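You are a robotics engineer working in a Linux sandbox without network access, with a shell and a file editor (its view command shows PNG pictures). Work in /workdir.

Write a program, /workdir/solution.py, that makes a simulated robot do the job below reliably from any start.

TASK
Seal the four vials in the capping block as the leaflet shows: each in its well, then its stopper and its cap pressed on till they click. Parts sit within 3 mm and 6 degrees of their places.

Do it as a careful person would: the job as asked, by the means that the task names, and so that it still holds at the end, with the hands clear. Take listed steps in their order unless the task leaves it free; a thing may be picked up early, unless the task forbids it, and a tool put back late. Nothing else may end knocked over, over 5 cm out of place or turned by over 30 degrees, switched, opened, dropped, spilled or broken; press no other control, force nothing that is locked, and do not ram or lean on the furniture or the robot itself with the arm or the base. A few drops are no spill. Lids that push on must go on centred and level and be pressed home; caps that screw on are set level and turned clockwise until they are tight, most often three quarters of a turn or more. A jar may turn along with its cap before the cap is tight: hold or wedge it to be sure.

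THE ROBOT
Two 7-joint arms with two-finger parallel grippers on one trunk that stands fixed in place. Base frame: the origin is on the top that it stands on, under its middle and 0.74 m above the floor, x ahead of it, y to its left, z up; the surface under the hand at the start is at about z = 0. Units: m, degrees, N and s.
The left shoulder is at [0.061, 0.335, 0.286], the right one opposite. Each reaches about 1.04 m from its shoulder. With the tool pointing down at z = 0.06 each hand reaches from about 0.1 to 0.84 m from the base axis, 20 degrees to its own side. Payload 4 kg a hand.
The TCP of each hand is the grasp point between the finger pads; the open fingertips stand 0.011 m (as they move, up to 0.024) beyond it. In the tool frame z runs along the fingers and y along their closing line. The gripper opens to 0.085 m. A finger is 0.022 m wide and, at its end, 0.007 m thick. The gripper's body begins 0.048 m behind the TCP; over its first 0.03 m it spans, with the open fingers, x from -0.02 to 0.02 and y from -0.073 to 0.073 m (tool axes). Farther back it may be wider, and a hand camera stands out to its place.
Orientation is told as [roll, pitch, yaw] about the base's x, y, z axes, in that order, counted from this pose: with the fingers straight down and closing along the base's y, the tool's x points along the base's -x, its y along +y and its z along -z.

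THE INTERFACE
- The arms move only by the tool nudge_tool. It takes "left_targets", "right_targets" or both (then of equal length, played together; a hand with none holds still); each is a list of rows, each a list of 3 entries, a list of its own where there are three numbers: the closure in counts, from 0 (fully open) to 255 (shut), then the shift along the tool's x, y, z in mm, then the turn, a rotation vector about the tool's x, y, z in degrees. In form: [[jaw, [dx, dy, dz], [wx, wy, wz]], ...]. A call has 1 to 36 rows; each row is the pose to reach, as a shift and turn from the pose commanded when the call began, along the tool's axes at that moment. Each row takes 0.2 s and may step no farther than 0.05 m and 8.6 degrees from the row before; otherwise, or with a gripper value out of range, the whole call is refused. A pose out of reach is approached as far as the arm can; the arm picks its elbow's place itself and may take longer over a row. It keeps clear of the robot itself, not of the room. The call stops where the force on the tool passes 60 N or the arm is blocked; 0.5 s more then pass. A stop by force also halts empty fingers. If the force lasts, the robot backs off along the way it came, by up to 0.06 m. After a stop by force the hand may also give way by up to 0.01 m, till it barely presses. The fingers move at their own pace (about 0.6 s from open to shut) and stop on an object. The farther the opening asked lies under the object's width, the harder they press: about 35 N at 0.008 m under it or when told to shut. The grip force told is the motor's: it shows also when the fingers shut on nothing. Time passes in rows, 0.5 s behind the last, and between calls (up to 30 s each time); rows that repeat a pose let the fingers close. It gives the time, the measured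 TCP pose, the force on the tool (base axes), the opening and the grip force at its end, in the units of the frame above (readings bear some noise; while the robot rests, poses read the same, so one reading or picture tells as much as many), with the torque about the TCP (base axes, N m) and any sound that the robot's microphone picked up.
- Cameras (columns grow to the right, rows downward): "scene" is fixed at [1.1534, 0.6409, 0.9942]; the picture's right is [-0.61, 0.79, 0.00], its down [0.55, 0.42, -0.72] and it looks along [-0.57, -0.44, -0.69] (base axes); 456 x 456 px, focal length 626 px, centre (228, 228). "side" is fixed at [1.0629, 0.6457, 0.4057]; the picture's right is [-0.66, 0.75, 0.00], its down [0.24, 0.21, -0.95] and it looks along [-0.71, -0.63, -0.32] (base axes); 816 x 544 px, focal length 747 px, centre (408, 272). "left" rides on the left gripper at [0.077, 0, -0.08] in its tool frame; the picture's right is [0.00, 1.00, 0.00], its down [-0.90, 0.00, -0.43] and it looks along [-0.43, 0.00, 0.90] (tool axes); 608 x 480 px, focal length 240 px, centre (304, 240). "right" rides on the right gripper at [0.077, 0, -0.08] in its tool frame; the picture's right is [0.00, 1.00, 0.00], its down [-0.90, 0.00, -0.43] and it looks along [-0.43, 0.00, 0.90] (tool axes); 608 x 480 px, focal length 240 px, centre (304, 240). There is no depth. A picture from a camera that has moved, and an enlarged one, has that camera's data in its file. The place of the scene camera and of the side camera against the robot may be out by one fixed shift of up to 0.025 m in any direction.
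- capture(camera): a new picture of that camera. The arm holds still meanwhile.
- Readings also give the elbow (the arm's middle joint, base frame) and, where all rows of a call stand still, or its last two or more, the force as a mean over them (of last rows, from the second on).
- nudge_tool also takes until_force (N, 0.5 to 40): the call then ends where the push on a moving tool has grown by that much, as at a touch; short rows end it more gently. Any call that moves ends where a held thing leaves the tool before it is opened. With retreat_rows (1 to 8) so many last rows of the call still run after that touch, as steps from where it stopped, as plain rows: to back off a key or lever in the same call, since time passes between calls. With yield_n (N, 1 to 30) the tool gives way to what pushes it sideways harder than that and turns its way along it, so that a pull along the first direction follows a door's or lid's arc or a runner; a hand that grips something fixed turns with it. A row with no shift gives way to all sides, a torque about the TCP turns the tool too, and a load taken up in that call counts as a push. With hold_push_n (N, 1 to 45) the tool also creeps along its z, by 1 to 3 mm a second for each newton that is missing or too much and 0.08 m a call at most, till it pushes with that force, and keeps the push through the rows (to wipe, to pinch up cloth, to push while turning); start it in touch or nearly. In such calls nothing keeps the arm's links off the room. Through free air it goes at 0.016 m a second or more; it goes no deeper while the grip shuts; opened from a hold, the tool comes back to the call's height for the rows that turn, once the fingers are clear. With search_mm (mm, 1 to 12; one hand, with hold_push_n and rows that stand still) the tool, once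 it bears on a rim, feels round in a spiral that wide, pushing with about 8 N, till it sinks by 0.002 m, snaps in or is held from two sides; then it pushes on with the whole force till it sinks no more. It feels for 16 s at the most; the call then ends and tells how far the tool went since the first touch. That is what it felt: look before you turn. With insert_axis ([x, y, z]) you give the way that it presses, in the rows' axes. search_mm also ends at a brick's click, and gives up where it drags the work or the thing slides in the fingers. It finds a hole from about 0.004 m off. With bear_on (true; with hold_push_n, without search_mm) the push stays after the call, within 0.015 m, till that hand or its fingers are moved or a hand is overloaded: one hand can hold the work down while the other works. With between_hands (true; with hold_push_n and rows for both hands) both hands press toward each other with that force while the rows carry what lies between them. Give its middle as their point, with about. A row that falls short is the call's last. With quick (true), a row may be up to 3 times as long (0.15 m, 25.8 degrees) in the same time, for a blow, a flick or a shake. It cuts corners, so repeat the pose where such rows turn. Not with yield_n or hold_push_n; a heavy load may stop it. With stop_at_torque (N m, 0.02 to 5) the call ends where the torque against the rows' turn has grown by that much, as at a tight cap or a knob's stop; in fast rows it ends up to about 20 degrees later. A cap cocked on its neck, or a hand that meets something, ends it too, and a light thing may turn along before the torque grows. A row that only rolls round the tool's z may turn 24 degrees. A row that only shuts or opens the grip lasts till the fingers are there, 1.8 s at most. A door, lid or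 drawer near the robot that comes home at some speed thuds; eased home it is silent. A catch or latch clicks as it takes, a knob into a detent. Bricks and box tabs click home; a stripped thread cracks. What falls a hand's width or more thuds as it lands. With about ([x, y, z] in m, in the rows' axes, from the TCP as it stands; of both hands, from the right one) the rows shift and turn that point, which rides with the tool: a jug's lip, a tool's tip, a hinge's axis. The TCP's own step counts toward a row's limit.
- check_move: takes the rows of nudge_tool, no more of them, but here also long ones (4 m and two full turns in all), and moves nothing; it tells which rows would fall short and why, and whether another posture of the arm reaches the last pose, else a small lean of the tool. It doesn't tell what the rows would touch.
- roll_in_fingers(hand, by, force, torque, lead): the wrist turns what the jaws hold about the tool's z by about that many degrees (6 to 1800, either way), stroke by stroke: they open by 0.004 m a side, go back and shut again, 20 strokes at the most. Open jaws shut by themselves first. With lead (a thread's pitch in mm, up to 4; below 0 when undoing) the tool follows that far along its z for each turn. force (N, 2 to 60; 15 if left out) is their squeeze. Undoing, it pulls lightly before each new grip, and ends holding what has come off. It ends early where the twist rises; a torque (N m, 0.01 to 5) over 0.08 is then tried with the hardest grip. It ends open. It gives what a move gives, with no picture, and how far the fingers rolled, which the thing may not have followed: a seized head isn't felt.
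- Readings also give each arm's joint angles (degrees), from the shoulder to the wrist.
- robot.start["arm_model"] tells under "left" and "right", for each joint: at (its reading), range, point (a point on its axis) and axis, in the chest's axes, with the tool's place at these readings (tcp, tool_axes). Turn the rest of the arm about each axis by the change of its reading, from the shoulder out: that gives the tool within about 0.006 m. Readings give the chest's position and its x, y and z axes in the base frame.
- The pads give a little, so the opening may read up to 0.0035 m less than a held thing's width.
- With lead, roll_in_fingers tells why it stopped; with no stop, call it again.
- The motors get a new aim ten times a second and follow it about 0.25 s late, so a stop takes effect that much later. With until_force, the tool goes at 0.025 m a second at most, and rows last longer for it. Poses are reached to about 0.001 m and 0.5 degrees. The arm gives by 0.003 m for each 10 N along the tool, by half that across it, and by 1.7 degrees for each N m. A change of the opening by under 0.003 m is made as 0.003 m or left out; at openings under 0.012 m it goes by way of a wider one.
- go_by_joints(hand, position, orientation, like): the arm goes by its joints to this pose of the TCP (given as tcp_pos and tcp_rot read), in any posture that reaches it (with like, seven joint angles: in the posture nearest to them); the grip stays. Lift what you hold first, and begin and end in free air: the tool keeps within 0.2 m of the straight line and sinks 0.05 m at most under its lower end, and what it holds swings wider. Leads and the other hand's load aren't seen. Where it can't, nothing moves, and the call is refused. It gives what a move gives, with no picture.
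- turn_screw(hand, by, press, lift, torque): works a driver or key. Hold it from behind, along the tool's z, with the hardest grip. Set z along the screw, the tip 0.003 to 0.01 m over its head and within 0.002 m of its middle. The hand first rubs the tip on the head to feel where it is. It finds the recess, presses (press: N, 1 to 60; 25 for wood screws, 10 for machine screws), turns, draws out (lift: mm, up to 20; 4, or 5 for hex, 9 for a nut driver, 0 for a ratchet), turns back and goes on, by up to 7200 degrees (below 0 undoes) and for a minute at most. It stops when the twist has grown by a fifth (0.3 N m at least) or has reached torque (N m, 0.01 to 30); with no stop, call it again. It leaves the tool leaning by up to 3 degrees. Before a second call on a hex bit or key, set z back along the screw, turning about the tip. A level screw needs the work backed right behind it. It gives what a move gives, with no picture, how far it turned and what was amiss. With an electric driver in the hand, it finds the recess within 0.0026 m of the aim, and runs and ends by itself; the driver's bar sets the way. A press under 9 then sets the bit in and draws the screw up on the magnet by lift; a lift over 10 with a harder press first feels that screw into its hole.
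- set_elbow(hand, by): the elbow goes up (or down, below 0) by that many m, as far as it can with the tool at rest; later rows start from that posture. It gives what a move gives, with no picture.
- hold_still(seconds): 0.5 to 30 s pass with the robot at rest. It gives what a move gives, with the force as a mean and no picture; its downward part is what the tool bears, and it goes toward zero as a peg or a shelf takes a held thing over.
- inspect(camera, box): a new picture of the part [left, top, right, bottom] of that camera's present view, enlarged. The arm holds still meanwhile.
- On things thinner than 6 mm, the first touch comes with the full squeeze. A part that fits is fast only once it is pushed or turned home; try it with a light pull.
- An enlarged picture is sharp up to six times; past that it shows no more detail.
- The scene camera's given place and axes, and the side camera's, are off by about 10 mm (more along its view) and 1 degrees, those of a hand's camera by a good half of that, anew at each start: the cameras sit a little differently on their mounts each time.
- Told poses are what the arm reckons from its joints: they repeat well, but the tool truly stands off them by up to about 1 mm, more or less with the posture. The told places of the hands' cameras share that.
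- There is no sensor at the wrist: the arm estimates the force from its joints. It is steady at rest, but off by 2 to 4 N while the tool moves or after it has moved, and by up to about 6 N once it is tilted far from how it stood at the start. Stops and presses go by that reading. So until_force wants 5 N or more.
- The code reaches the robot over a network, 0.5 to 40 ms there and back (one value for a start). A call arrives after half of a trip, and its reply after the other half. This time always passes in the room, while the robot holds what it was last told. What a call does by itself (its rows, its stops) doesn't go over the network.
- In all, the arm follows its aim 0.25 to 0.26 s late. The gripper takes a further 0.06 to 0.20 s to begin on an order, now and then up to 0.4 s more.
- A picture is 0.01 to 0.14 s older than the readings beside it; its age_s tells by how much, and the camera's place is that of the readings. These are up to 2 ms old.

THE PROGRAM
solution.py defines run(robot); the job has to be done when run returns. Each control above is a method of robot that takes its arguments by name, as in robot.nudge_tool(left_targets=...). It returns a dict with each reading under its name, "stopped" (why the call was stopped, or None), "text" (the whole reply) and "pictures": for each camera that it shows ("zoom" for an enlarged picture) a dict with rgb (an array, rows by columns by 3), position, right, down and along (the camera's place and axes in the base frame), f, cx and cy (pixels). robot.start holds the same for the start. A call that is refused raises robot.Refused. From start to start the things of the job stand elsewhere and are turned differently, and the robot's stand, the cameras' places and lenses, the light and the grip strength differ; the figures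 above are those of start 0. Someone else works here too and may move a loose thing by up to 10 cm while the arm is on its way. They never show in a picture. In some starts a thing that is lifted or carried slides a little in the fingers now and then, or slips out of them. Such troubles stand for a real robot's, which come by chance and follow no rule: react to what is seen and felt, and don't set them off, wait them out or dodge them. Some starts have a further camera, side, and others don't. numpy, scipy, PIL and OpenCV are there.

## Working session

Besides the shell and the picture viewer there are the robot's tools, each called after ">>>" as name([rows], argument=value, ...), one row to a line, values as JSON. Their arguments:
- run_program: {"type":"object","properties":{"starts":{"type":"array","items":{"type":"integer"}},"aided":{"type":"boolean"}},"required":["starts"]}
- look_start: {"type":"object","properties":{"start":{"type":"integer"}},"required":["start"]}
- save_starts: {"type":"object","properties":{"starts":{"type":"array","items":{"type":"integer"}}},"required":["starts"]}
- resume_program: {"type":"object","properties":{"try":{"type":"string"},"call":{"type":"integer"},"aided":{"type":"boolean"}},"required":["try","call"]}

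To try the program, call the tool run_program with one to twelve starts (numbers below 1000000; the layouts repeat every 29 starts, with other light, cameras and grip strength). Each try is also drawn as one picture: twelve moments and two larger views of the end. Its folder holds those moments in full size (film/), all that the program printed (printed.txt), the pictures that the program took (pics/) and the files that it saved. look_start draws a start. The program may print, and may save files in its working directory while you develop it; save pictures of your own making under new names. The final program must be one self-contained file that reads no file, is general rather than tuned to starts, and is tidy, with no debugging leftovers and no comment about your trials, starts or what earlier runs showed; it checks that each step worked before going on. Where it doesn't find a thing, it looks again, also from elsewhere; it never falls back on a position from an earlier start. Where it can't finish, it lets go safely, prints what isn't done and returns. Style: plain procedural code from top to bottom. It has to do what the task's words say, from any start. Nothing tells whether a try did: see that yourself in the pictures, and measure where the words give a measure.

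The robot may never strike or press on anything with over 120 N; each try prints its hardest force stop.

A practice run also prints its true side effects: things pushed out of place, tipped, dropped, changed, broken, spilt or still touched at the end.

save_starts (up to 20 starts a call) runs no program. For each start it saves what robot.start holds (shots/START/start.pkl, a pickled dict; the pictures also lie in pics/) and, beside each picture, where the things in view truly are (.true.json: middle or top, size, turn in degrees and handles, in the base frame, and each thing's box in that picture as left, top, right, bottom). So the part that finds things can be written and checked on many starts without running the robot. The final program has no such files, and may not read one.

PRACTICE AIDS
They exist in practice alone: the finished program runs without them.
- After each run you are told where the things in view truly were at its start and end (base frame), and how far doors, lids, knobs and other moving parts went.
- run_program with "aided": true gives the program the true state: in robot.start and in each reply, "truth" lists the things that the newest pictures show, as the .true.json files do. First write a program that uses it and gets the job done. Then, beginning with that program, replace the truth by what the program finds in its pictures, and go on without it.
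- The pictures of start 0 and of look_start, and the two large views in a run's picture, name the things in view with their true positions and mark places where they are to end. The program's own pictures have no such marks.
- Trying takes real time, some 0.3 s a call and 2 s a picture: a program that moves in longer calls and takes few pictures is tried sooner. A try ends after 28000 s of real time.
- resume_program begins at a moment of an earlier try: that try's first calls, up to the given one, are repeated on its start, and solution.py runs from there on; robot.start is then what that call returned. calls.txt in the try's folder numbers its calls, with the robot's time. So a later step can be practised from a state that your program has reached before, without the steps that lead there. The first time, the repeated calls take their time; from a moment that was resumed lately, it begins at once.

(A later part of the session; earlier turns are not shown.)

View /workdir/runs/036_start345/film.png

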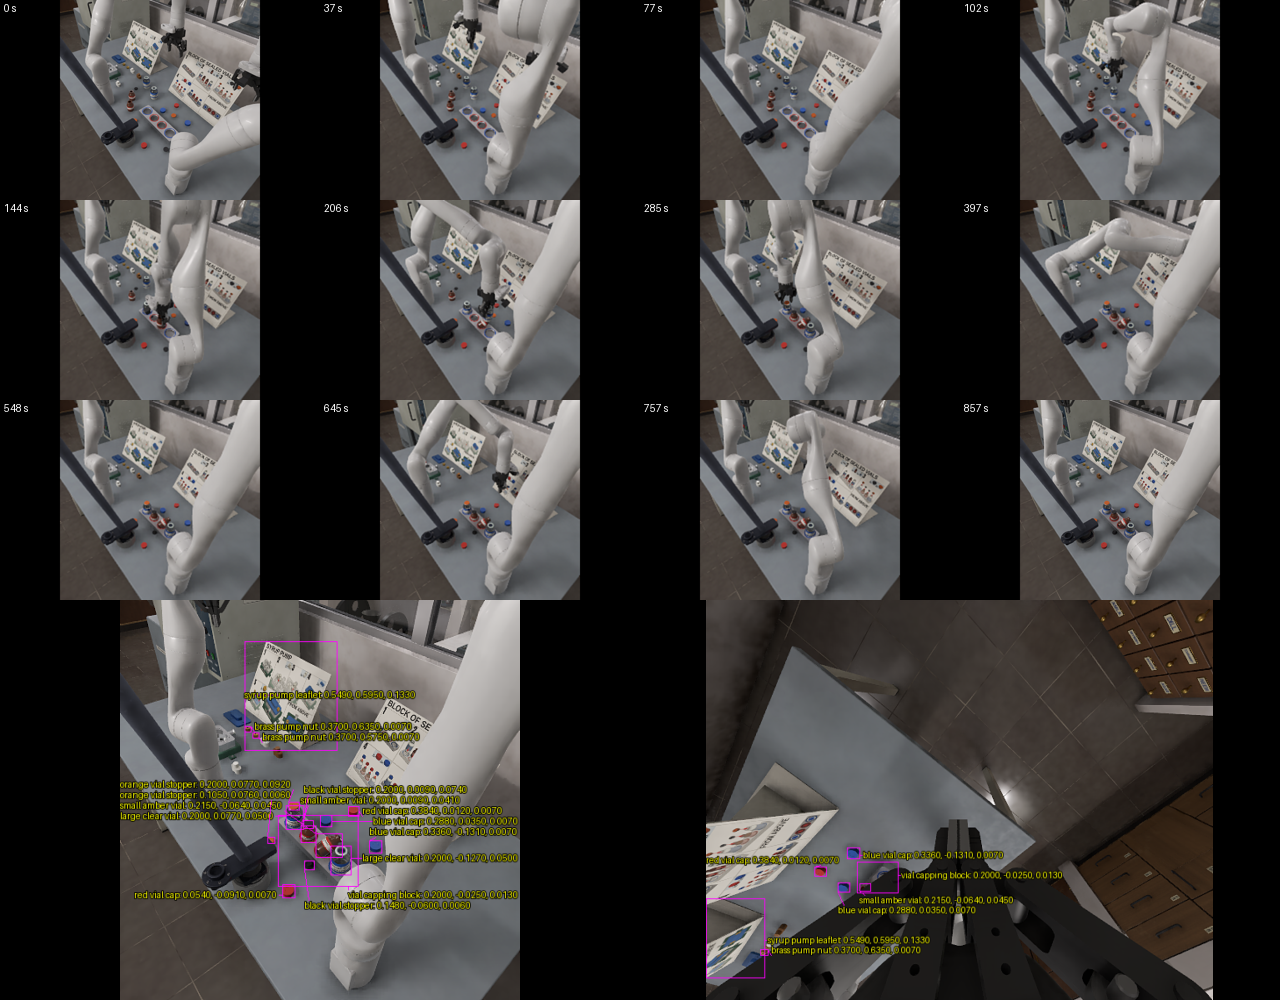

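```bash
cd /workdir && wc -l src/*.py && cat src/e_job.py
```

```text
   41 src/a2.py
   59 src/a_head.py
  519 src/b_plan.py
  172 src/c_move.py
   77 src/d2.py
  256 src/d_see.py
  491 src/e_job.py
   43 src/y_log.py
  140 src/z_aided.py
   49 src/z_data.py
   34 src/z_drill.py
   12 src/z_hide.py
   31 src/z_margin.py
   10 src/z_wall.py
 1934 total


# ---------------------------------------------------------------- finding things

def missing_kinds():
    """The kinds of which fewer parts are known on the bench than the wells still need."""
    kinds = []
    for kind, part in PARTS.items():
        needed = sum(ring == part['ring'] and done <= stage_of(kind) for (_, ring), done in zip(WELLS, state['done']))
        known = sum(thing['kind'] == kind for thing in state['parts'] + [*filter(None, state['load'].values())])
        kinds += [kind] * (needed - known)
    return kinds


def extend_work_area(places):
    state['ground'] += places
    state['area'] = ConvexHull(state['ground']).equations


def add_part(kind, at, up=UP):
    """Enter a part on the bench, with the radius and the height of a post that encloses it."""
    radius, height = PARTS[kind]['radius'], PARTS[kind]['height']
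    size = (radius, height) if abs(up[2]) > 0.99 else (np.hypot(radius, height / 2), 2 * radius)
    state['parts'].append(dict(kind=kind, at=at, up=up, size=size, cost=None))
    return state['parts'][-1]


def remove_part(part):
    state['parts'] = [p for p in state['parts'] if p is not part]


def vacant(at):
    """Whether a place on the bench is taken by nothing that is known."""
    return gap_to_block(np.r_[at, 0]) > 0.008 and all(np.hypot(*(at - p['at'])) > 0.025 for p in state['parts'])


def take_stock(sightings, views):
    """Enter the block and the missing parts where several views agree on them. Tells whether all is known."""
    groups = [g for g in gather(sightings, 0.008) if len(g['seen']) > 1]
    block, wells = block_among(groups)
    if len(wells) > 2:
        if state['block'] is not None:
            block[2] = state['block'][2] + wrap(2 * (block[2] - state['block'][2])) / 2
        state.update(block=block, block_found=True)
        extend_work_area([block[:2] + turn_z(block[2])[:2, :2] @ (BLOCK_HALF * corner)
                          for corner in itertools.product((-1, 1), repeat=2)])
    if not state['block_found']:
        return False
    for group in groups:
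        if group['kind'] in missing_kinds() and vacant(group['at']) and convincing(group, views):
            extend_work_area([add_part(group['kind'], group['at'])['at']])
    log('stock', state['block'], [(p['kind'], p['at']) for p in state['parts']], missing_kinds())
    return not missing_kinds()


def turned_views(robot, hand, swing, out):
    """Views from one place high over the bench, with the hand turned all the way round."""
    sense = 1 if to_polar(hand, state['pose'][hand])[3] > 0 else -1
    for turn in sense * np.arange(150, -151, -60):
        if travel(robot, hand, from_polar(hand, [swing, out, HIGH_Z, turn, 0]), None if state['load'][hand] else 0):
            yield snapshot(robot, hand)


def close_views(robot, hand, point):
    """Views of a point from close by, each from another side."""
    eyes = []
    for pose in vantages(hand, point):
        eye = pose[:3] + axes_of(pose) @ CAMERA_PLACE
        if all(np.linalg.norm(eye - before) > 0.09 for before in eyes):
            eyes.append(eye)
            if travel(robot, hand, pose, 0):
                yield snapshot(robot, hand)


def lookouts(stops, near):
    """The stops of both hands as (hand, swing, distance), the nearest to a place first."""
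    found = [(hand, swing * SIDE[hand], out) for hand in HANDS for swing, out in stops]
    return sorted(found, key=lambda s: np.hypot(*(from_polar(s[0], [*s[1:], 0, 0, 0])[:2] - near)))


def survey(robot):
    """Find the block and the twelve parts, and learn from the same views how the cameras sit."""
    swing, out = FIRST_STOP
    for hand in HANDS:
        rise(robot, hand, HIGH_Z)
    for hand in 2 * sorted(HANDS, key=lambda h: -SIDE[h] * state['pose'][h][1]):
        untwist(robot, hand)
        turn = 150 if to_polar(hand, state['pose'][hand])[3] > 0 else -150
        travel(robot, hand, from_polar(hand, [swing * SIDE[hand], out, HIGH_Z, turn, 0]), 0)
    state['overview'] = [view for hand in HANDS for view in turned_views(robot, hand, swing * SIDE[hand], out)]
    sightings = [s for view in state['overview'] for s in spot(view, LOOKS)]
    calibrate(HANDS, sightings, (0.035, 0.015, 0.008))
    centre = np.median([g['at'] for g in gather(sightings, 0.008) if len(g['seen']) > 1] or [[0.3, 0]], 0)
    stops = lookouts(OTHER_STOPS, centre)
    while not take_stock(sightings, state['overview']) and stops:
        hand, swing, out = stops.pop(0)
        take_turn(robot, hand)
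        views = list(turned_views(robot, hand, swing, out))
        state['overview'] += views
        sightings += [s for view in views for s in spot(view, LOOKS)]
        calibrate(HANDS, sightings, (0.025, 0.012, 0.008))
        state.update(parts=[], ground=[np.zeros(2)], block=None, block_found=False)
    if not state['block_found']:
        raise Stuck('not found: the block')
    for hand in sorted(HANDS, key=lambda h: -np.hypot(*(BASE[h] - state['block'][:2]))):
        tune_camera(robot, hand, sightings)
    while missing_kinds():
        search(robot, state['active'], state['block'][:2])


def tune_camera(robot, hand, sightings):
    """Refine a camera's mount from four close views of the block, each with the hand turned another way."""
    take_turn(robot, hand)
    sense = 1 if to_polar(hand, state['pose'][hand])[3] > 0 else -1
    places = [well_place(index) for index in range(4)] + [p['at'] for p in state['parts']]
    close = []
    for index, turn in enumerate(sense * np.array([135, 45, -45, -135])):
        polar = [[*to_polar(hand, np.r_[at, 0, 0, 0])[:2], z, turn + more, 0]
                 for at in places for z in (0.16, 0.21) for more in (-20, 0, 20)]
        poses = from_polar(hand, polar)
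        cost = (risk(*survey_poses(hand, poses, 0), least=0.02) + 5 * poses[:, 2]
                + 8 * np.linalg.norm(poses[:, :2] - well_place((1, 0, 3, 2)[index]), axis=1))
        if np.isfinite(cost.min()) and travel(robot, hand, poses[cost.argmin()], 0):
            close += spot(snapshot(robot, hand), LOOKS)
    if close:
        calibrate((hand,), sightings + close, (0.025, 0.012, 0.005))
    log('mount', hand, len(close), state['mount'][hand])


def examine(robot, kind, near, seen_standing):
    """Look at a place from several sides, and enter a part of a kind if one rests there. Tells whether one does."""
    point, unknown = np.r_[near, 0.01], dict(at=near, size=(0.05, PARTS[kind]['height']))
    state['parts'].append(unknown)
    hand = min(HANDS, key=lambda h: (len(vantages(h, point)) < 20, h != state['active']))
    take_turn(robot, hand)
    views = list(itertools.islice(close_views(robot, hand, point), 3))
    remove_part(unknown)
    at, up, fit = fit_pose(views, kind, near) if views else (near, UP, 0)
    log('note', 'examined', kind, near, at, up, fit, seen_standing, len(views))
    if fit < 0.68:
        groups = gather([s for view in views for s in spot(view, [kind], 0.32)], 0.008)
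        places = [g['at'] for g in groups if len(g['seen']) > 1 and np.hypot(*(g['at'] - near)) < 0.04]
        if not (places or seen_standing):
            return False
        at, up = places[0] if places else near, UP
    if not vacant(at):
        return False
    if stage_of(kind) and up[2] > 0.5 and any(hollowness(view, kind, at) > 0.1 for view in views):
        up = -UP
    extend_work_area([add_part(kind, at, up)['at']])
    return True


def leads(kind, near, sightings, views, examined):
    """Places where a lost part may rest, the likeliest first, each with whether it was clearly seen standing."""
    standing = [g for g in gather(sightings, 0.008) if vacant(g['at'])]
    patches = gather([s for view in views for s in blotches(view, kind)], 0.025)
    patches.sort(key=lambda g: np.hypot(*(g['at'] - near)) + 0.5 / len(g['seen']))
    doubtful = [g['at'] for g in standing if len(g['seen']) > 2][:2] + [g['at'] for g in patches if len(g['seen']) > 1]
    return [(g['at'], True) for g in standing if convincing(g, views)] + [
        (at, False) for at in doubtful
        if vacant(at) and np.hypot(*(at - near)) < 0.45 and all(np.hypot(*(at - before)) > 0.02 for before in examined)]


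def search(robot, hand, near, dropped=False):
    """Look again for the block or a part that has gone from a place: first from above it, then from elsewhere.

    A part that was dropped, or is not seen standing, is examined closely, as it may have fallen over."""
    swing, out = to_polar(hand, np.r_[near, 0, 0, 0])[:2]
    stops = [(hand, swing, np.clip(out, 0.3, 0.55)), *lookouts((FIRST_STOP, *OTHER_STOPS), near)]
    kinds = missing_kinds()[:1] if state['block_found'] else RING_KINDS
    sightings, views, examined, known = [], [], [], len(state['parts'])
    for looker, swing, out in [stop for stop in stops if not state['load'][other(stop[0])]][:7]:
        take_turn(robot, looker)
        for view in turned_views(robot, looker, swing, out):
            views.append(view)
            sightings += spot(view, kinds)
            if not dropped and (take_stock(sightings, views) or len(state['parts']) > known):
                return
        if not state['block_found']:
            continue
        for at, seen_standing in leads(kinds[0], near, sightings, views, examined)[:4]:
            examined.append(at)
            if examine(robot, kinds[0], at, seen_standing):
                return
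    raise Stuck('not found: the %s' % (kinds[0] if state['block_found'] else 'block'))


def sight_part(view, part):
    """Correct the place of a part by a close view. Tells whether the part is still there."""
    for group in gather(spot(view, [part['kind']], 0.32), 0.005):
        if np.hypot(*(group['at'] - part['at'])) < 0.008:
            log('pick', part['kind'], part['at'], group['at'])
            part['at'] = group['at']
            return True
    # Glare, shadow or a like background can spoil a part's colours, but its outline still shows.
    at, fit = pinpoint(view, part['kind'], part['at'], 0.003)
    there = fit > 0.43 and np.hypot(*(at - part['at'])) < 0.0025
    log('pick', part['kind'], part['at'], at if there else None)
    log('note', 'by outline', fit, there)
    if there:
        part['at'] = at
    return there


# ---------------------------------------------------------------- taking and placing

def holds(hand):
    load = state['load'][hand]
    return load is not None and abs(width(hand) - load['span']) < 0.004


def pick(robot, plan):
    """From the look pose, take the part and lift it. Tells whether the fingers closed on it."""
    hand, part, kind = plan['hand'], plan['part'], plan['part']['kind']
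    height = PARTS[kind]['height']
    if not hidden_from(state['pose'][hand], np.r_[part['at'], height]) and not sight_part(snapshot(robot, hand), part):
        return False
    _, above, down = stations(kind, part['at'], 0, height, plan['take'], plan['tilt'])
    shift_to(robot, hand, above)
    if not hidden_from(above, np.r_[part['at'], height]):
        at, fit = pinpoint(snapshot(robot, hand), kind, part['at'], 0.003)
        log('again', (at - part['at']) * 1000, fit)
        if fit < 0.2 or np.hypot(*(at - part['at'])) > 0.0025:
            return False
    shift_to(robot, hand, down, 0.006, until_force=12)
    if miss(hand, down)[0] < 0.003:
        set_fingers(robot, hand, open_for(kind, -0.004))
        state['load'][hand] = load_at(kind, np.r_[part['at'], 0], UP, *tool(hand))
    if not holds(hand):
        let_go(robot, hand, kind, above[2])
        return False
    if hidden_from(down, np.r_[part['at'], height]):
        shift_to(robot, hand, above, 0.012)
    sense_slide(snapshot(robot, hand))
    shift_to(robot, hand, above, 0.012)
    return True


def let_go(robot, hand, kind, height):
    """Open the fingers and rise straight to a height."""
    state['load'][hand] = None
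    set_fingers(robot, hand, max(open_for(kind, 0.005), width(hand)))
    rise(robot, hand, height, 0.02)


def set_down_here(robot, hand):
    """Lower the held part straight down till it bears, however it sits in the fingers, and let go of it."""
    start = state['pose'][hand]
    shift_to(robot, hand, raised(start, -start[2]), 0.005, until_force=7)
    let_go(robot, hand, state['load'][hand]['kind'], start[2])


def lower(robot, hand, at, seat, view):
    """From the look pose, lower the held part till it bears. Tells how far its foot then is above the seat's floor."""
    load, look = state['load'][hand], state['pose'][hand]
    if not sense_slide(view):
        return np.inf
    hover = pose_with(np.r_[at, seat[1] + 0.008], load['foot'], *look[3:])
    shift_to(robot, hand, raised(hover, max(look[2] - hover[2], 0)))
    shift_to(robot, hand, hover, 0.02)
    for _ in range(3):
        if not holds(hand):
            return np.inf
        free = shift_to(robot, hand, pose_with(np.r_[at, seat[0] - 0.0015], load['foot'], *look[3:]), 0.004,
                        until_force=7)
        doubtful = free or foot_height(hand) - seat[0] > 0.002
        if holds(hand) and doubtful and not sense_slide(snapshot(robot, hand)):
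            return np.inf
        log('lower', hand, (foot_height(hand) - seat[0]) * 1000)
        if not free or foot_height(hand) - seat[0] < 0.001:
            break
    return foot_height(hand) - seat[0]


def foot_height(hand):
    place, axes = tool(hand)
    return (place + axes @ state['load'][hand]['foot'])[2]


def carry(robot, plan, at, seat):
    """Bring the held part to the look pose over a place, at the planned yaw or else another."""
    hand, kind = plan['hand'], plan['part']['kind']
    ways = approaches(hand, kind, at, *seat, plan['tilt'], True)
    planned = [yaw for _, yaw in ways if abs(wrap(yaw - plan['put'])) < 1]
    for yaw in planned + [yaw for _, yaw in ways[::3][:5]]:
        look, above, down = stations(kind, at, *seat, yaw, plan['tilt'])
        if not holds(hand) or travel(robot, hand, look, None, (above, down)):
            return holds(hand)
    return False


def set_on_bench(robot, plan, at):
    """Set the held part down on the bench. Tells whether it stands there."""
    hand, kind = plan['hand'], plan['part']['kind']
    if not carry(robot, plan, at, (0, PARTS[kind]['height'])):
        return False
    look = state['pose'][hand]
    if lower(robot, hand, at, (0, 0.01), snapshot(robot, hand)) < 0.008 and holds(hand):
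        let_go(robot, hand, kind, look[2])
        add_part(kind, at)
        return True
    if holds(hand):
        shift_to(robot, hand, stations(kind, at, 0, PARTS[kind]['height'], *look[3:])[1], 0.02)
        set_down_here(robot, hand)
    return False


def set_in_well(robot, plan):
    """Set the held part in its place in a well and let go of it. Tells whether it sits there."""
    hand, well, kind = plan['hand'], plan['well'], plan['part']['kind']
    tries, play = (1, 0.0035) if stage_of(kind) else (2, 0.008)
    for _ in range(4):
        if not tries or not carry(robot, plan, well_place(well), plan['seat']):
            return False
        look, view = state['pose'][hand], snapshot(robot, hand)
        at = find_well(view, well)
        if at is None:
            state['block_found'] = False
            search(robot, hand, state['block'][:2])
            continue
        state['block'][:2] += at - well_place(well)
        top = find_top(view, kind_for(well, stage_of(kind) - 1), at) if stage_of(kind) else None
        plan['target'], state['clicks'], tries = at if top is None else top, 0, tries - 1
        height = lower(robot, hand, plan['target'], plan['seat'], view)
        slipped = not holds(hand)
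        if slipped or height < play:
            let_go(robot, hand, kind, look[2])
            return not slipped or find_top(snapshot(robot, hand), kind, plan['target']) is not None
        rise(robot, hand, look[2], 0.02)
    return False


def press(robot, plan):
    """Press a stopper or a cap home with the shut fingertips. Tells whether it clicked."""
    hand, kind = plan['hand'], plan['part']['kind']
    look, top = state['pose'][hand], plan['seat'][0] + PARTS[kind]['height']
    tip = np.array([-0.011 * np.sign(plan['tilt']), 0, fingertip(0)])
    touch = pose_with(np.r_[plan['target'], top], tip, *look[3:])
    set_fingers(robot, hand, 0)
    for force in (26, 34, 40):
        shift_to(robot, hand, raised(touch, 0.005))
        met_nothing = shift_to(robot, hand, raised(touch, -0.03), 0.003, until_force=force)
        log('pressed', hand, (state['pose'][hand][2] - touch[2]) * 1000, state['clicks'])
        if state['clicks'] or met_nothing:
            break
    shift_to(robot, hand, look, 0.02)
    return state['clicks'] > 0


# ---------------------------------------------------------------- standing up what has fallen

def turn_over(robot, hand, load, take, put):
    """From above a fallen part, take it and set it down in another pose; if that cannot be reached, where it was."""
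    kind = load['kind']
    shift_to(robot, hand, take, 0.008, until_force=12)
    if miss(hand, take)[0] < 0.004:
        set_fingers(robot, hand, open_for(kind, -0.009))
    if 0.55 < width(hand) / load['span'] < 1.1:
        state['load'][hand] = dict(load, span=width(hand))
        shift_to(robot, hand, raised(take, 0.07), 0.012)
    for down in (put, take):
        if holds(hand) and travel(robot, hand, raised(down, 0.07), None, (down,)):
            shift_to(robot, hand, raised(down, 0.02), 0.02)
            shift_to(robot, hand, raised(down, -0.004), 0.004, until_force=7)
            break
    else:
        if holds(hand):
            raise Stuck('no way to set the %s down' % kind)
    let_go(robot, hand, kind, state['pose'][hand][2] + 0.07)


def stand_up(robot, fallen):
    """Bring a fallen part a step nearer to standing upright, and see how it rests then."""
    kind, part = fallen['kind'], PARTS[fallen['kind']]
    spots = [fallen['at'], *free_spots(part['radius'] + 0.01)]
    ways = sorted((way for at in spots for way in tumbles(fallen, at)), key=lambda way: way[0])
    log('tumbles', kind, fallen['at'], fallen['up'], len(spots), [way[0] for way in ways[:3]])
    foot = np.r_[fallen['at'], middle_height(kind, lean_of(fallen))] - fallen['up'] * part['height'] / 2
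    for _, hand, take, put in ways[:40]:
        load = load_at(kind, foot, fallen['up'], take[:3], axes_of(take))
        if not routes(hand, raised(take, 0.07), raised(put, 0.07), load['span'], load, parking(other(hand))):
            continue
        take_turn(robot, hand)
        if travel(robot, hand, raised(take, 0.07), open_for(kind, 0.01), (take,)):
            log('tumble', hand, take, put)
            remove_part(fallen)
            turn_over(robot, hand, load, take, put)
            search(robot, hand, state['pose'][hand][:2], dropped=True)
            # On its rim a cap looks alike either way round, but the hand knows how it was left.
            found = state['parts'][-1]
            if stage_of(kind) and abs(found['up'][2]) < 0.5 and found['up'] @ axes_of(put) @ load['up'] < 0:
                found['up'] = -found['up']
            return
    raise Stuck('no way to stand the fallen %s up' % kind)


# ---------------------------------------------------------------- the job

def perform(robot, plan):
    """Carry out one transfer. Tells whether it got as far as the part, so that the plans have to be made anew."""
    hand, part, well, kind = plan['hand'], plan['part'], plan['well'], plan['part']['kind']
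    take, put, ways = carries(plan)
    if not ways:
        return False
    log('plan', kind, part['at'], well, hand, plan['tilt'], plan['take'], plan['put'], plan['cost'], plan['target'])
    take_turn(robot, hand)
    top, there = np.r_[part['at'], PARTS[kind]['height']], True
    if hidden_from(take[0], top):
        there = any(sight_part(view, part) for view in itertools.islice(close_views(robot, hand, top), 2))
    if there and not (travel(robot, hand, take[0], open_for(kind, 0.008), take[1:])
                      and any(controller_accepts(robot, hand, np.array([take[0], *way, *put])) for way in ways[:3])):
        return False
    state['failures'].append((part['at'], (hand, plan['tilt'])))
    remove_part(part)
    if not (there and pick(robot, plan)):
        search(robot, hand, part['at'])
    elif not (set_on_bench(robot, plan, plan['target']) if well is None else set_in_well(robot, plan)):
        put_back(robot, plan)
    elif well is not None and (not stage_of(kind) or press(robot, plan)):
        state['done'][well] += 1
    elif well is not None:
        print('The %s did not click; it may have fallen off.' % kind)
        search(robot, hand, plan['target'], dropped=True)
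    return True


def put_back(robot, plan):
    """After a transfer that went wrong, set the part back on the bench, or find it if it has slipped out."""
    hand, part = plan['hand'], plan['part']
    if set_on_bench(robot, dict(plan, put=plan['take']), part['at']):
        return
    if holds(hand):
        raise Stuck('no way to set the %s down' % part['kind'])
    place = tool(hand)[0]
    let_go(robot, hand, part['kind'], place[2] + 0.03)
    search(robot, hand, place[:2], dropped=True)


def plans():
    """All that could be done next, the most pressing first: awkward parts are moved while there is room."""
    for part in state['parts']:
        if part['cost'] is None:
            part['cost'] = cost_in_its_turn(part, part['at'])
        if part['cost'] > 4.5:
            yield from [t for t in relays(part) if t['cost'] < part['cost']][:8]
    due = [part for part in state['parts'] if stage_of(part['kind']) == min(state['done'])]
    yield from sorted((t for part in due for t in deliveries(part)), key=lambda t: t['cost'])[:40]
    yield from sorted((t for part in due for t in relays(part)), key=lambda t: t['cost'])[:40]


def withdraw(robot):
    """Set down whatever is still held, and take both hands clear."""
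    for hand in HANDS:
        if holds(hand):
            set_down_here(robot, hand)
        state['load'][hand] = None
    for hand in sorted(HANDS, key=lambda h: h != state['active']):
        if miss(hand, parking(hand))[0] > 0.02 and not travel(robot, hand, parking(hand)):
            rise(robot, hand, 0.2)


def seal_vials(robot):
    survey(robot)
    for _ in range(40):
        if min(state['done']) == len(ROLES):
            return
        fallen = [part for part in state['parts'] if lean_of(part) > 10]
        if fallen:
            stand_up(robot, fallen[0])
        elif not any(perform(robot, plan) for plan in plans()):
            raise Stuck('no way to bring a %s to its well' % ROLES[min(state['done'])])


def run(robot):
    state.update(reading=robot.start, aim={}, pose={}, active=None, clicks=0, opening=dict.fromkeys(HANDS, 0.085),
                 load=dict.fromkeys(HANDS), mount=dict.fromkeys(HANDS, np.zeros(7)),
                 block=None, block_found=False, parts=[], done=[0] * 4, ground=[np.zeros(2)],
                 failures=[], bumps=[])
    for hand in HANDS:
        adopt_measured_pose(hand)
    for step in (seal_vials, withdraw):
        try:
            step(robot)
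        except (Stuck, robot.Refused) as trouble:
            print('Stopped:', trouble)
    for number, done in enumerate(state['done'], 1):
        if done < len(ROLES):
            print('Not done in well %d: %s' % (number, ', '.join(ROLES[done:])))
    if min(state['done']) == len(ROLES):
        print('All four vials are sealed.')
```

```bash
cd /workdir && cat runs/036_start345/calls.txt | cut -c1-150 | sed -n '1,5p'; grep -n -E "left the tool|thud|click|stopp" runs/036_start345/calls.txt | cut -c1-200 | head -30; ls runs/036_start345/pics | head -100 | tr '\n' ' '; cat src/c_move.py src/d2.py
```

```text
1 0.8 s nudge_tool
2 1.7 s nudge_tool
3 1.9 s check_move
4 3.3 s nudge_tool
5 4.2 s nudge_tool
000_left.json 000_left.png 000_right.json 000_right.png 000_scene.json 000_scene.png 000_side.json 000_side.png 017_left.json 017_left.png 020_left.json 020_left.png 023_left.json 023_left.png 027_left.json 027_left.png 030_left.json 030_left.png 034_left.json 034_left.png 037_right.json 037_right.png 040_right.json 040_right.png 044_right.json 044_right.png 047_right.json 047_right.png 050_right.json 050_right.png 054_right.json 054_right.png 062_left.json 062_left.png 067_left.json 067_left.png 072_left.json 072_left.png 076_left.json 076_left.png 084_right.json 084_right.png 089_right.json 089_right.png 093_right.json 093_right.png 098_right.json 098_right.png 103_right.json 103_right.png 105_right.json 105_right.png 109_right.json 109_right.png 113_right.json 113_right.png 118_right.json 118_right.png 126_right.json 126_right.png 128_right.json 128_right.png 132_right.json 132_right.png 136_right.json 136_right.png 141_right.json 141_right.png 145_right.json 145_right.png 150_right.json 150_right.png 156_right.json 156_right.png 158_right.json 158_right.png 162_right.json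 162_right.png 166_right.json 166_right.png 171_right.json 171_right.png 175_right.json 175_right.png 179_right.json 179_right.png 184_right.json 184_right.png 188_right.json 188_right.png 190_right.json 190_right.png 192_right.json 192_right.png 203_left.json 203_left.png 205_left.json 205_left.png 208_left.json 208_left.png 

# ---------------------------------------------------------------- moving

def tool(hand):
    """The measured place and axes of a hand's TCP."""
    reading = state['reading']
    turn = Rotation.from_euler('xyz', reading[hand + '_tcp_rot'], degrees=True).as_matrix()
    return np.array(reading[hand + '_tcp_pos']), turn @ TOOL_DOWN


def width(hand):
    return state['reading'][hand + '_grip_width']


def bumped(hand):
    reading = state['reading']
    return 'force' in str(reading['stopped']) or np.linalg.norm(reading[hand + '_contact_force']) > 14


def adopt_measured_pose(hand):
    place, axes = tool(hand)
    upright = axes @ TOOL_DOWN
    yaw = np.degrees(np.arctan2(-upright[0, 1], upright[1, 1]))
    tilt = np.degrees(np.arctan2(-upright[2, 0], upright[2, 2]))
    state['aim'][hand], state['pose'][hand] = (place, axes), np.r_[place, yaw, tilt]


def miss(hand, pose):
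    """By how many metres and degrees a hand is off a pose."""
    place, axes = tool(hand)
    return np.linalg.norm(place - pose[:3]), np.degrees(Rotation.from_matrix(axes.T @ axes_of(pose)).magnitude())


def rows_for(hand, poses):
    place, axes = state['aim'][hand]
    jaw = int(round(255 * (1 - state['opening'][hand] / 0.085)))
    shifts = 1000 * (poses[:, :3] - place) @ axes
    turns = Rotation.from_matrix(axes.T @ axes_of(poses)).as_rotvec(degrees=True)
    for k in range(1, len(turns)):
        if np.linalg.norm(turns[k] - turns[k - 1]) > 180:
            turns[k] *= 1 - 360 / np.linalg.norm(turns[k])
    return [[jaw, shift.tolist(), turn.tolist()] for shift, turn in zip(shifts, turns)]


def paced(hand, poses, step=0.04):
    """A path cut into rows that are short enough for the tool and for each joint."""
    poses = poses.copy()
    poses[:, 3] = np.unwrap(poses[:, 3], period=360)
    d = np.diff(poses, axis=0)
    effort = np.maximum.reduce([np.linalg.norm(d[:, :3], axis=1) / step, np.hypot(d[:, 3], d[:, 4]) / 8,
                                np.abs(wrap(np.diff(posture(hand, poses)[0], axis=0))).max(1) / 10])
    total = np.r_[0, np.cumsum(effort + 1e-9)]
    marks = np.linspace(0, total[-1], int(np.ceil(total[-1])) + 1)[1:]
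    return np.stack([np.interp(marks, total, column) for column in poses.T], 1)


def send(robot, hand, poses, **options):
    """One call through the poses. Tells whether it ran to its end."""
    reply = robot.nudge_tool(**{hand + '_targets': rows_for(hand, poses)}, **options)
    state['reading'] = reply
    state['clicks'] += 'snap' in str(reply.get('heard'))
    goal, goal_axes = poses[-1], axes_of(poses[-1])
    place, axes = tool(hand)
    off, turned = miss(hand, goal)
    whole = not reply['stopped'] and off < 0.008 and turned < 3
    log('send', hand, goal, len(poses), options, reply)
    if whole:
        # Rows count from the commanded pose, which is not told: keep its estimate near what is measured.
        trust = 0 if options else 0.4
        turn = Rotation.from_rotvec(trust * Rotation.from_matrix(axes @ goal_axes.T).as_rotvec()).as_matrix()
        state['aim'][hand], state['pose'][hand] = (goal[:3] + trust * (place - goal[:3]), turn @ goal_axes), goal
    elif options and turned < 3:
        state['aim'][hand], state['pose'][hand] = (place, goal_axes), np.r_[place, goal[3:]]
    else:
        adopt_measured_pose(hand)
    return whole


def follow(robot, hand, poses, step=0.04, **options):
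    rows = paced(hand, poses, step)
    return all(send(robot, hand, part, **options) for part in np.array_split(rows, int(np.ceil(len(rows) / 21))))


def shift_to(robot, hand, pose, step=0.04, **options):
    start = state['pose'][hand].copy()
    start[3] = pose[3] + wrap(start[3] - pose[3])
    return follow(robot, hand, line(start, pose, 8), step, **options)


def rise(robot, hand, height, step=0.04):
    pose = state['pose'][hand]
    shift_to(robot, hand, raised(pose, max(height - pose[2], 0.001)), step)


def set_fingers(robot, hand, opening):
    state['opening'][hand] = opening
    send(robot, hand, state['pose'][hand][None])


def controller_accepts(robot, hand, poses):
    rows = paced(hand, poses)
    rows = rows[np.unique(np.linspace(0, len(rows) - 1, 30).round().astype(int))]
    text = robot.check_move(**{hand + '_targets': rows_for(hand, rows)})['text']
    log('check', hand, text)
    return 'fall short' not in text


def keep_elbow_up(robot, hand):
    planned = posture(hand, state['pose'][hand])[1]
    if np.linalg.norm(planned - state['reading'][hand + '_elbow']) > 0.09:
        state['reading'] = robot.set_elbow(hand=hand, by=0.2)
        log('elbow', hand, planned, state['reading'])


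def joints_off(hand, pose):
    """The seven joint angles that the plans assume for an untilted pose, and how far the arm's are from them."""
    swing, lean, bend, _, pitch, roll = posture(hand, pose)[0]
    joints = np.array([SIDE[hand] * swing, lean, 0, bend, 0, pitch, -SIDE[hand] * roll])
    return joints, np.abs(joints - state['reading'][hand + '_joint angles'])


def untwist(robot, hand):
    """If the arm has got into another posture than the plans assume, bring it back. Tells whether it moved."""
    pose = state['pose'][hand]
    log('joints', hand, np.array(state['reading'][hand + '_joint angles']), joints_off(hand, pose)[0])
    if joints_off(hand, pose)[1][[0, 1, 2, 6]].max() < 50:
        return False
    rise(robot, hand, HIGH_Z + 0.04)
    if state['pose'][hand][2] > HIGH_Z:
        goal = from_polar(hand, [0, 0.33, HIGH_Z + 0.04, np.clip(to_polar(hand, pose)[3], -120, 120), 0])
        try:
            state['reading'] = robot.go_by_joints(hand=hand, position=goal[:3].tolist(),
                                                  orientation=[0, 0, float(wrap(goal[3]))],
                                                  like=joints_off(hand, goal)[0].tolist())
        except robot.Refused as refusal:
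            print('The %s arm keeps its posture: %s' % (hand, refusal))
        adopt_measured_pose(hand)
        log('untwisted', hand, state['reading']['time_s'], np.array(state['reading'][hand + '_joint angles']))
    return True


def travel(robot, hand, goal, opening=None, onward=()):
    """Go to a pose by the best clear route on which the onward poses stay in reach. Tells whether it arrived."""
    if opening is not None:
        state['opening'][hand] = opening
    for _ in range(3):
        room = max(state['opening'][hand], width(hand))
        ways = routes(hand, state['pose'][hand], goal, room, state['load'][hand])[:4]
        way = next((w for _, w in ways if controller_accepts(robot, hand, np.array([*w, *onward]))), None)
        if way is None and not (ways and untwist(robot, hand)):
            return False
        arrived = way is not None and follow(robot, hand, way)
        if state['load'][hand] and not holds(hand):
            return False
        if way is not None and bumped(hand):
            state['bumps'].append((state['pose'][hand][:2], 0.04, state['pose'][hand][2] + 0.03))
            log('note', 'bump', state['pose'][hand])
            rise(robot, hand, HIGH_Z, 0.02)
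            return False
        keep_elbow_up(robot, hand)
        if arrived:
            return True
    return False


def take_turn(robot, hand):
    """Park the other arm, so that this one has the bench to itself."""
    idle = other(hand)
    if miss(idle, parking(idle))[0] > 0.02 and not travel(robot, idle, parking(idle), 0):
        raise Stuck('the %s arm found no way to its parking place' % idle)
    state['active'] = hand


# ---------------------------------------------------------------- seeing what has fallen

def paint_of(view, kind):
    """Where a view stands out from the ground in the colour of a kind of part, from 0 to 1."""
    look = LOOKS[kind]
    trait = view['colours'] @ look.get('paint', look['trait'])
    ground = cv2.resize(ndimage.median_filter(trait[::12, ::12], 15), trait.shape[::-1])
    r, g, b = np.moveaxis(np.exp(view['colours']), -1, 0)
    hue, (low, high) = (g - b) / np.maximum(r - b, 1), look['hue'] if stage_of(kind) else ANY
    return np.clip(2 * (trait - ground) - 1.2, 0, 1) * (hue > low - 0.05) * (hue < high + 0.05)


def blotches(view, kind):
    """Sightings of patches in a part's colour and about its size that no known thing accounts for."""
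    radius, sightings = PARTS[kind]['radius'], []
    patches = cv2.morphologyEx(np.uint8(paint_of(view, kind) > 0.5), cv2.MORPH_CLOSE, np.ones((9, 9)))
    _, _, stats, middles = cv2.connectedComponentsWithStats(patches)
    for area, pixel in zip(stats[1:, cv2.CC_STAT_AREA], middles[1:]):
        point = np.r_[on_level(view, pixel, 0.7 * radius), 0.7 * radius]
        size = area * (np.linalg.norm(point - view['place']) / view['f']) ** 2 / radius ** 2
        if 0.7 < size < 14 and in_sight(view, point) and not hidden(view['place'], point):
            sightings.append(dict(view=view, kind=kind, z=point[2], pixel=pixel, blur=0.005))
    return sightings


def likeness(view, paint, kind, middle, up):
    """How well the paint in a view matches a part with its middle at a point and its axis along up, from 0 to 1."""
    part, look = PARTS[kind], LOOKS[kind]
    bands = [z for _, z, _ in look.get('bands', ())]
    radii, heights = np.array(part['profile']).T
    cuts = np.unique([*heights, *bands])
    circles = (np.interp(cuts, heights, radii)[:, None, None] * spokes(16)
               + (cuts[:, None, None] - part['height'] / 2) * UP)
    pixels = project(view, middle + circles @ frame_about(up))
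    left, top = np.maximum(pixels.min((0, 1)).astype(int) - 8, 0)
    right, bottom = np.maximum(pixels.max((0, 1)).astype(int) + 9, 0)
    seen = paint[top:bottom, left:right]
    if not seen.size:
        return 0
    drawn, centres = np.zeros(seen.shape, np.uint8), (cuts[1:] + cuts[:-1]) / 2
    for k in np.argsort(-np.abs((view['place'] - middle) @ up + part['height'] / 2 - centres)):
        corners = cv2.convexHull(np.int32(16 * (pixels[k:k + 2].reshape(-1, 2) - [left, top])))
        painted = look.get('painted', (1,))[np.searchsorted(bands, centres[k])]
        cv2.fillConvexPoly(drawn, corners, 255 * painted, cv2.LINE_AA, 4)
    shared = np.minimum(drawn / 255, seen).sum()
    return shared / max(drawn.sum() / 255 + seen.sum() - shared, 1)


def fit_pose(views, kind, near):
    """The place and axis with which a part, standing or lying, fits some views best, and how well it fits."""
    paints = [paint_of(view, kind) for view in views]

    def axis(lean, heading):
        return turn_z(heading) @ turn_y(lean) @ UP

    def misfit(x, lean):
        middle = np.r_[near + x[:2] / 1000, middle_height(kind, lean)]
        return -np.mean([likeness(*pair, kind, middle, axis(lean, 3 * x[2])) for pair in zip(views, paints)])

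    fits = []
    for lean, heading in [(0, 0), *((90, heading) for heading in range(0, 120, 10))]:
        start = min((np.array([x, y, heading]) for x in range(-24, 25, 8) for y in range(-24, 25, 8)),
                    key=lambda x: misfit(x, lean))
        best = minimize(misfit, start, (lean,), 'Nelder-Mead',
                        options=dict(initial_simplex=start + 4 * np.eye(4, 3), xatol=0.3, fatol=0.003))
        fits.append((near + best.x[:2] / 1000, axis(lean, 3 * best.x[2]), -best.fun))
    log('fits', [round(f[2], 2) for f in fits])
    return max(fits, key=lambda fit: fit[2])


def hollowness(view, kind, at):
    """By how much the top of a stopper or cap is darker toward its rim, as it is when the part lies upside down."""
    top, radius = np.r_[at, PARTS[kind]['height'] - 0.004], PARTS[kind]['radius']
    middle, rim = (sample(view, top + share * radius * spokes(24)) @ PALE for share in (0.3, 0.75))
    return np.median(middle) - np.median(rim)
```

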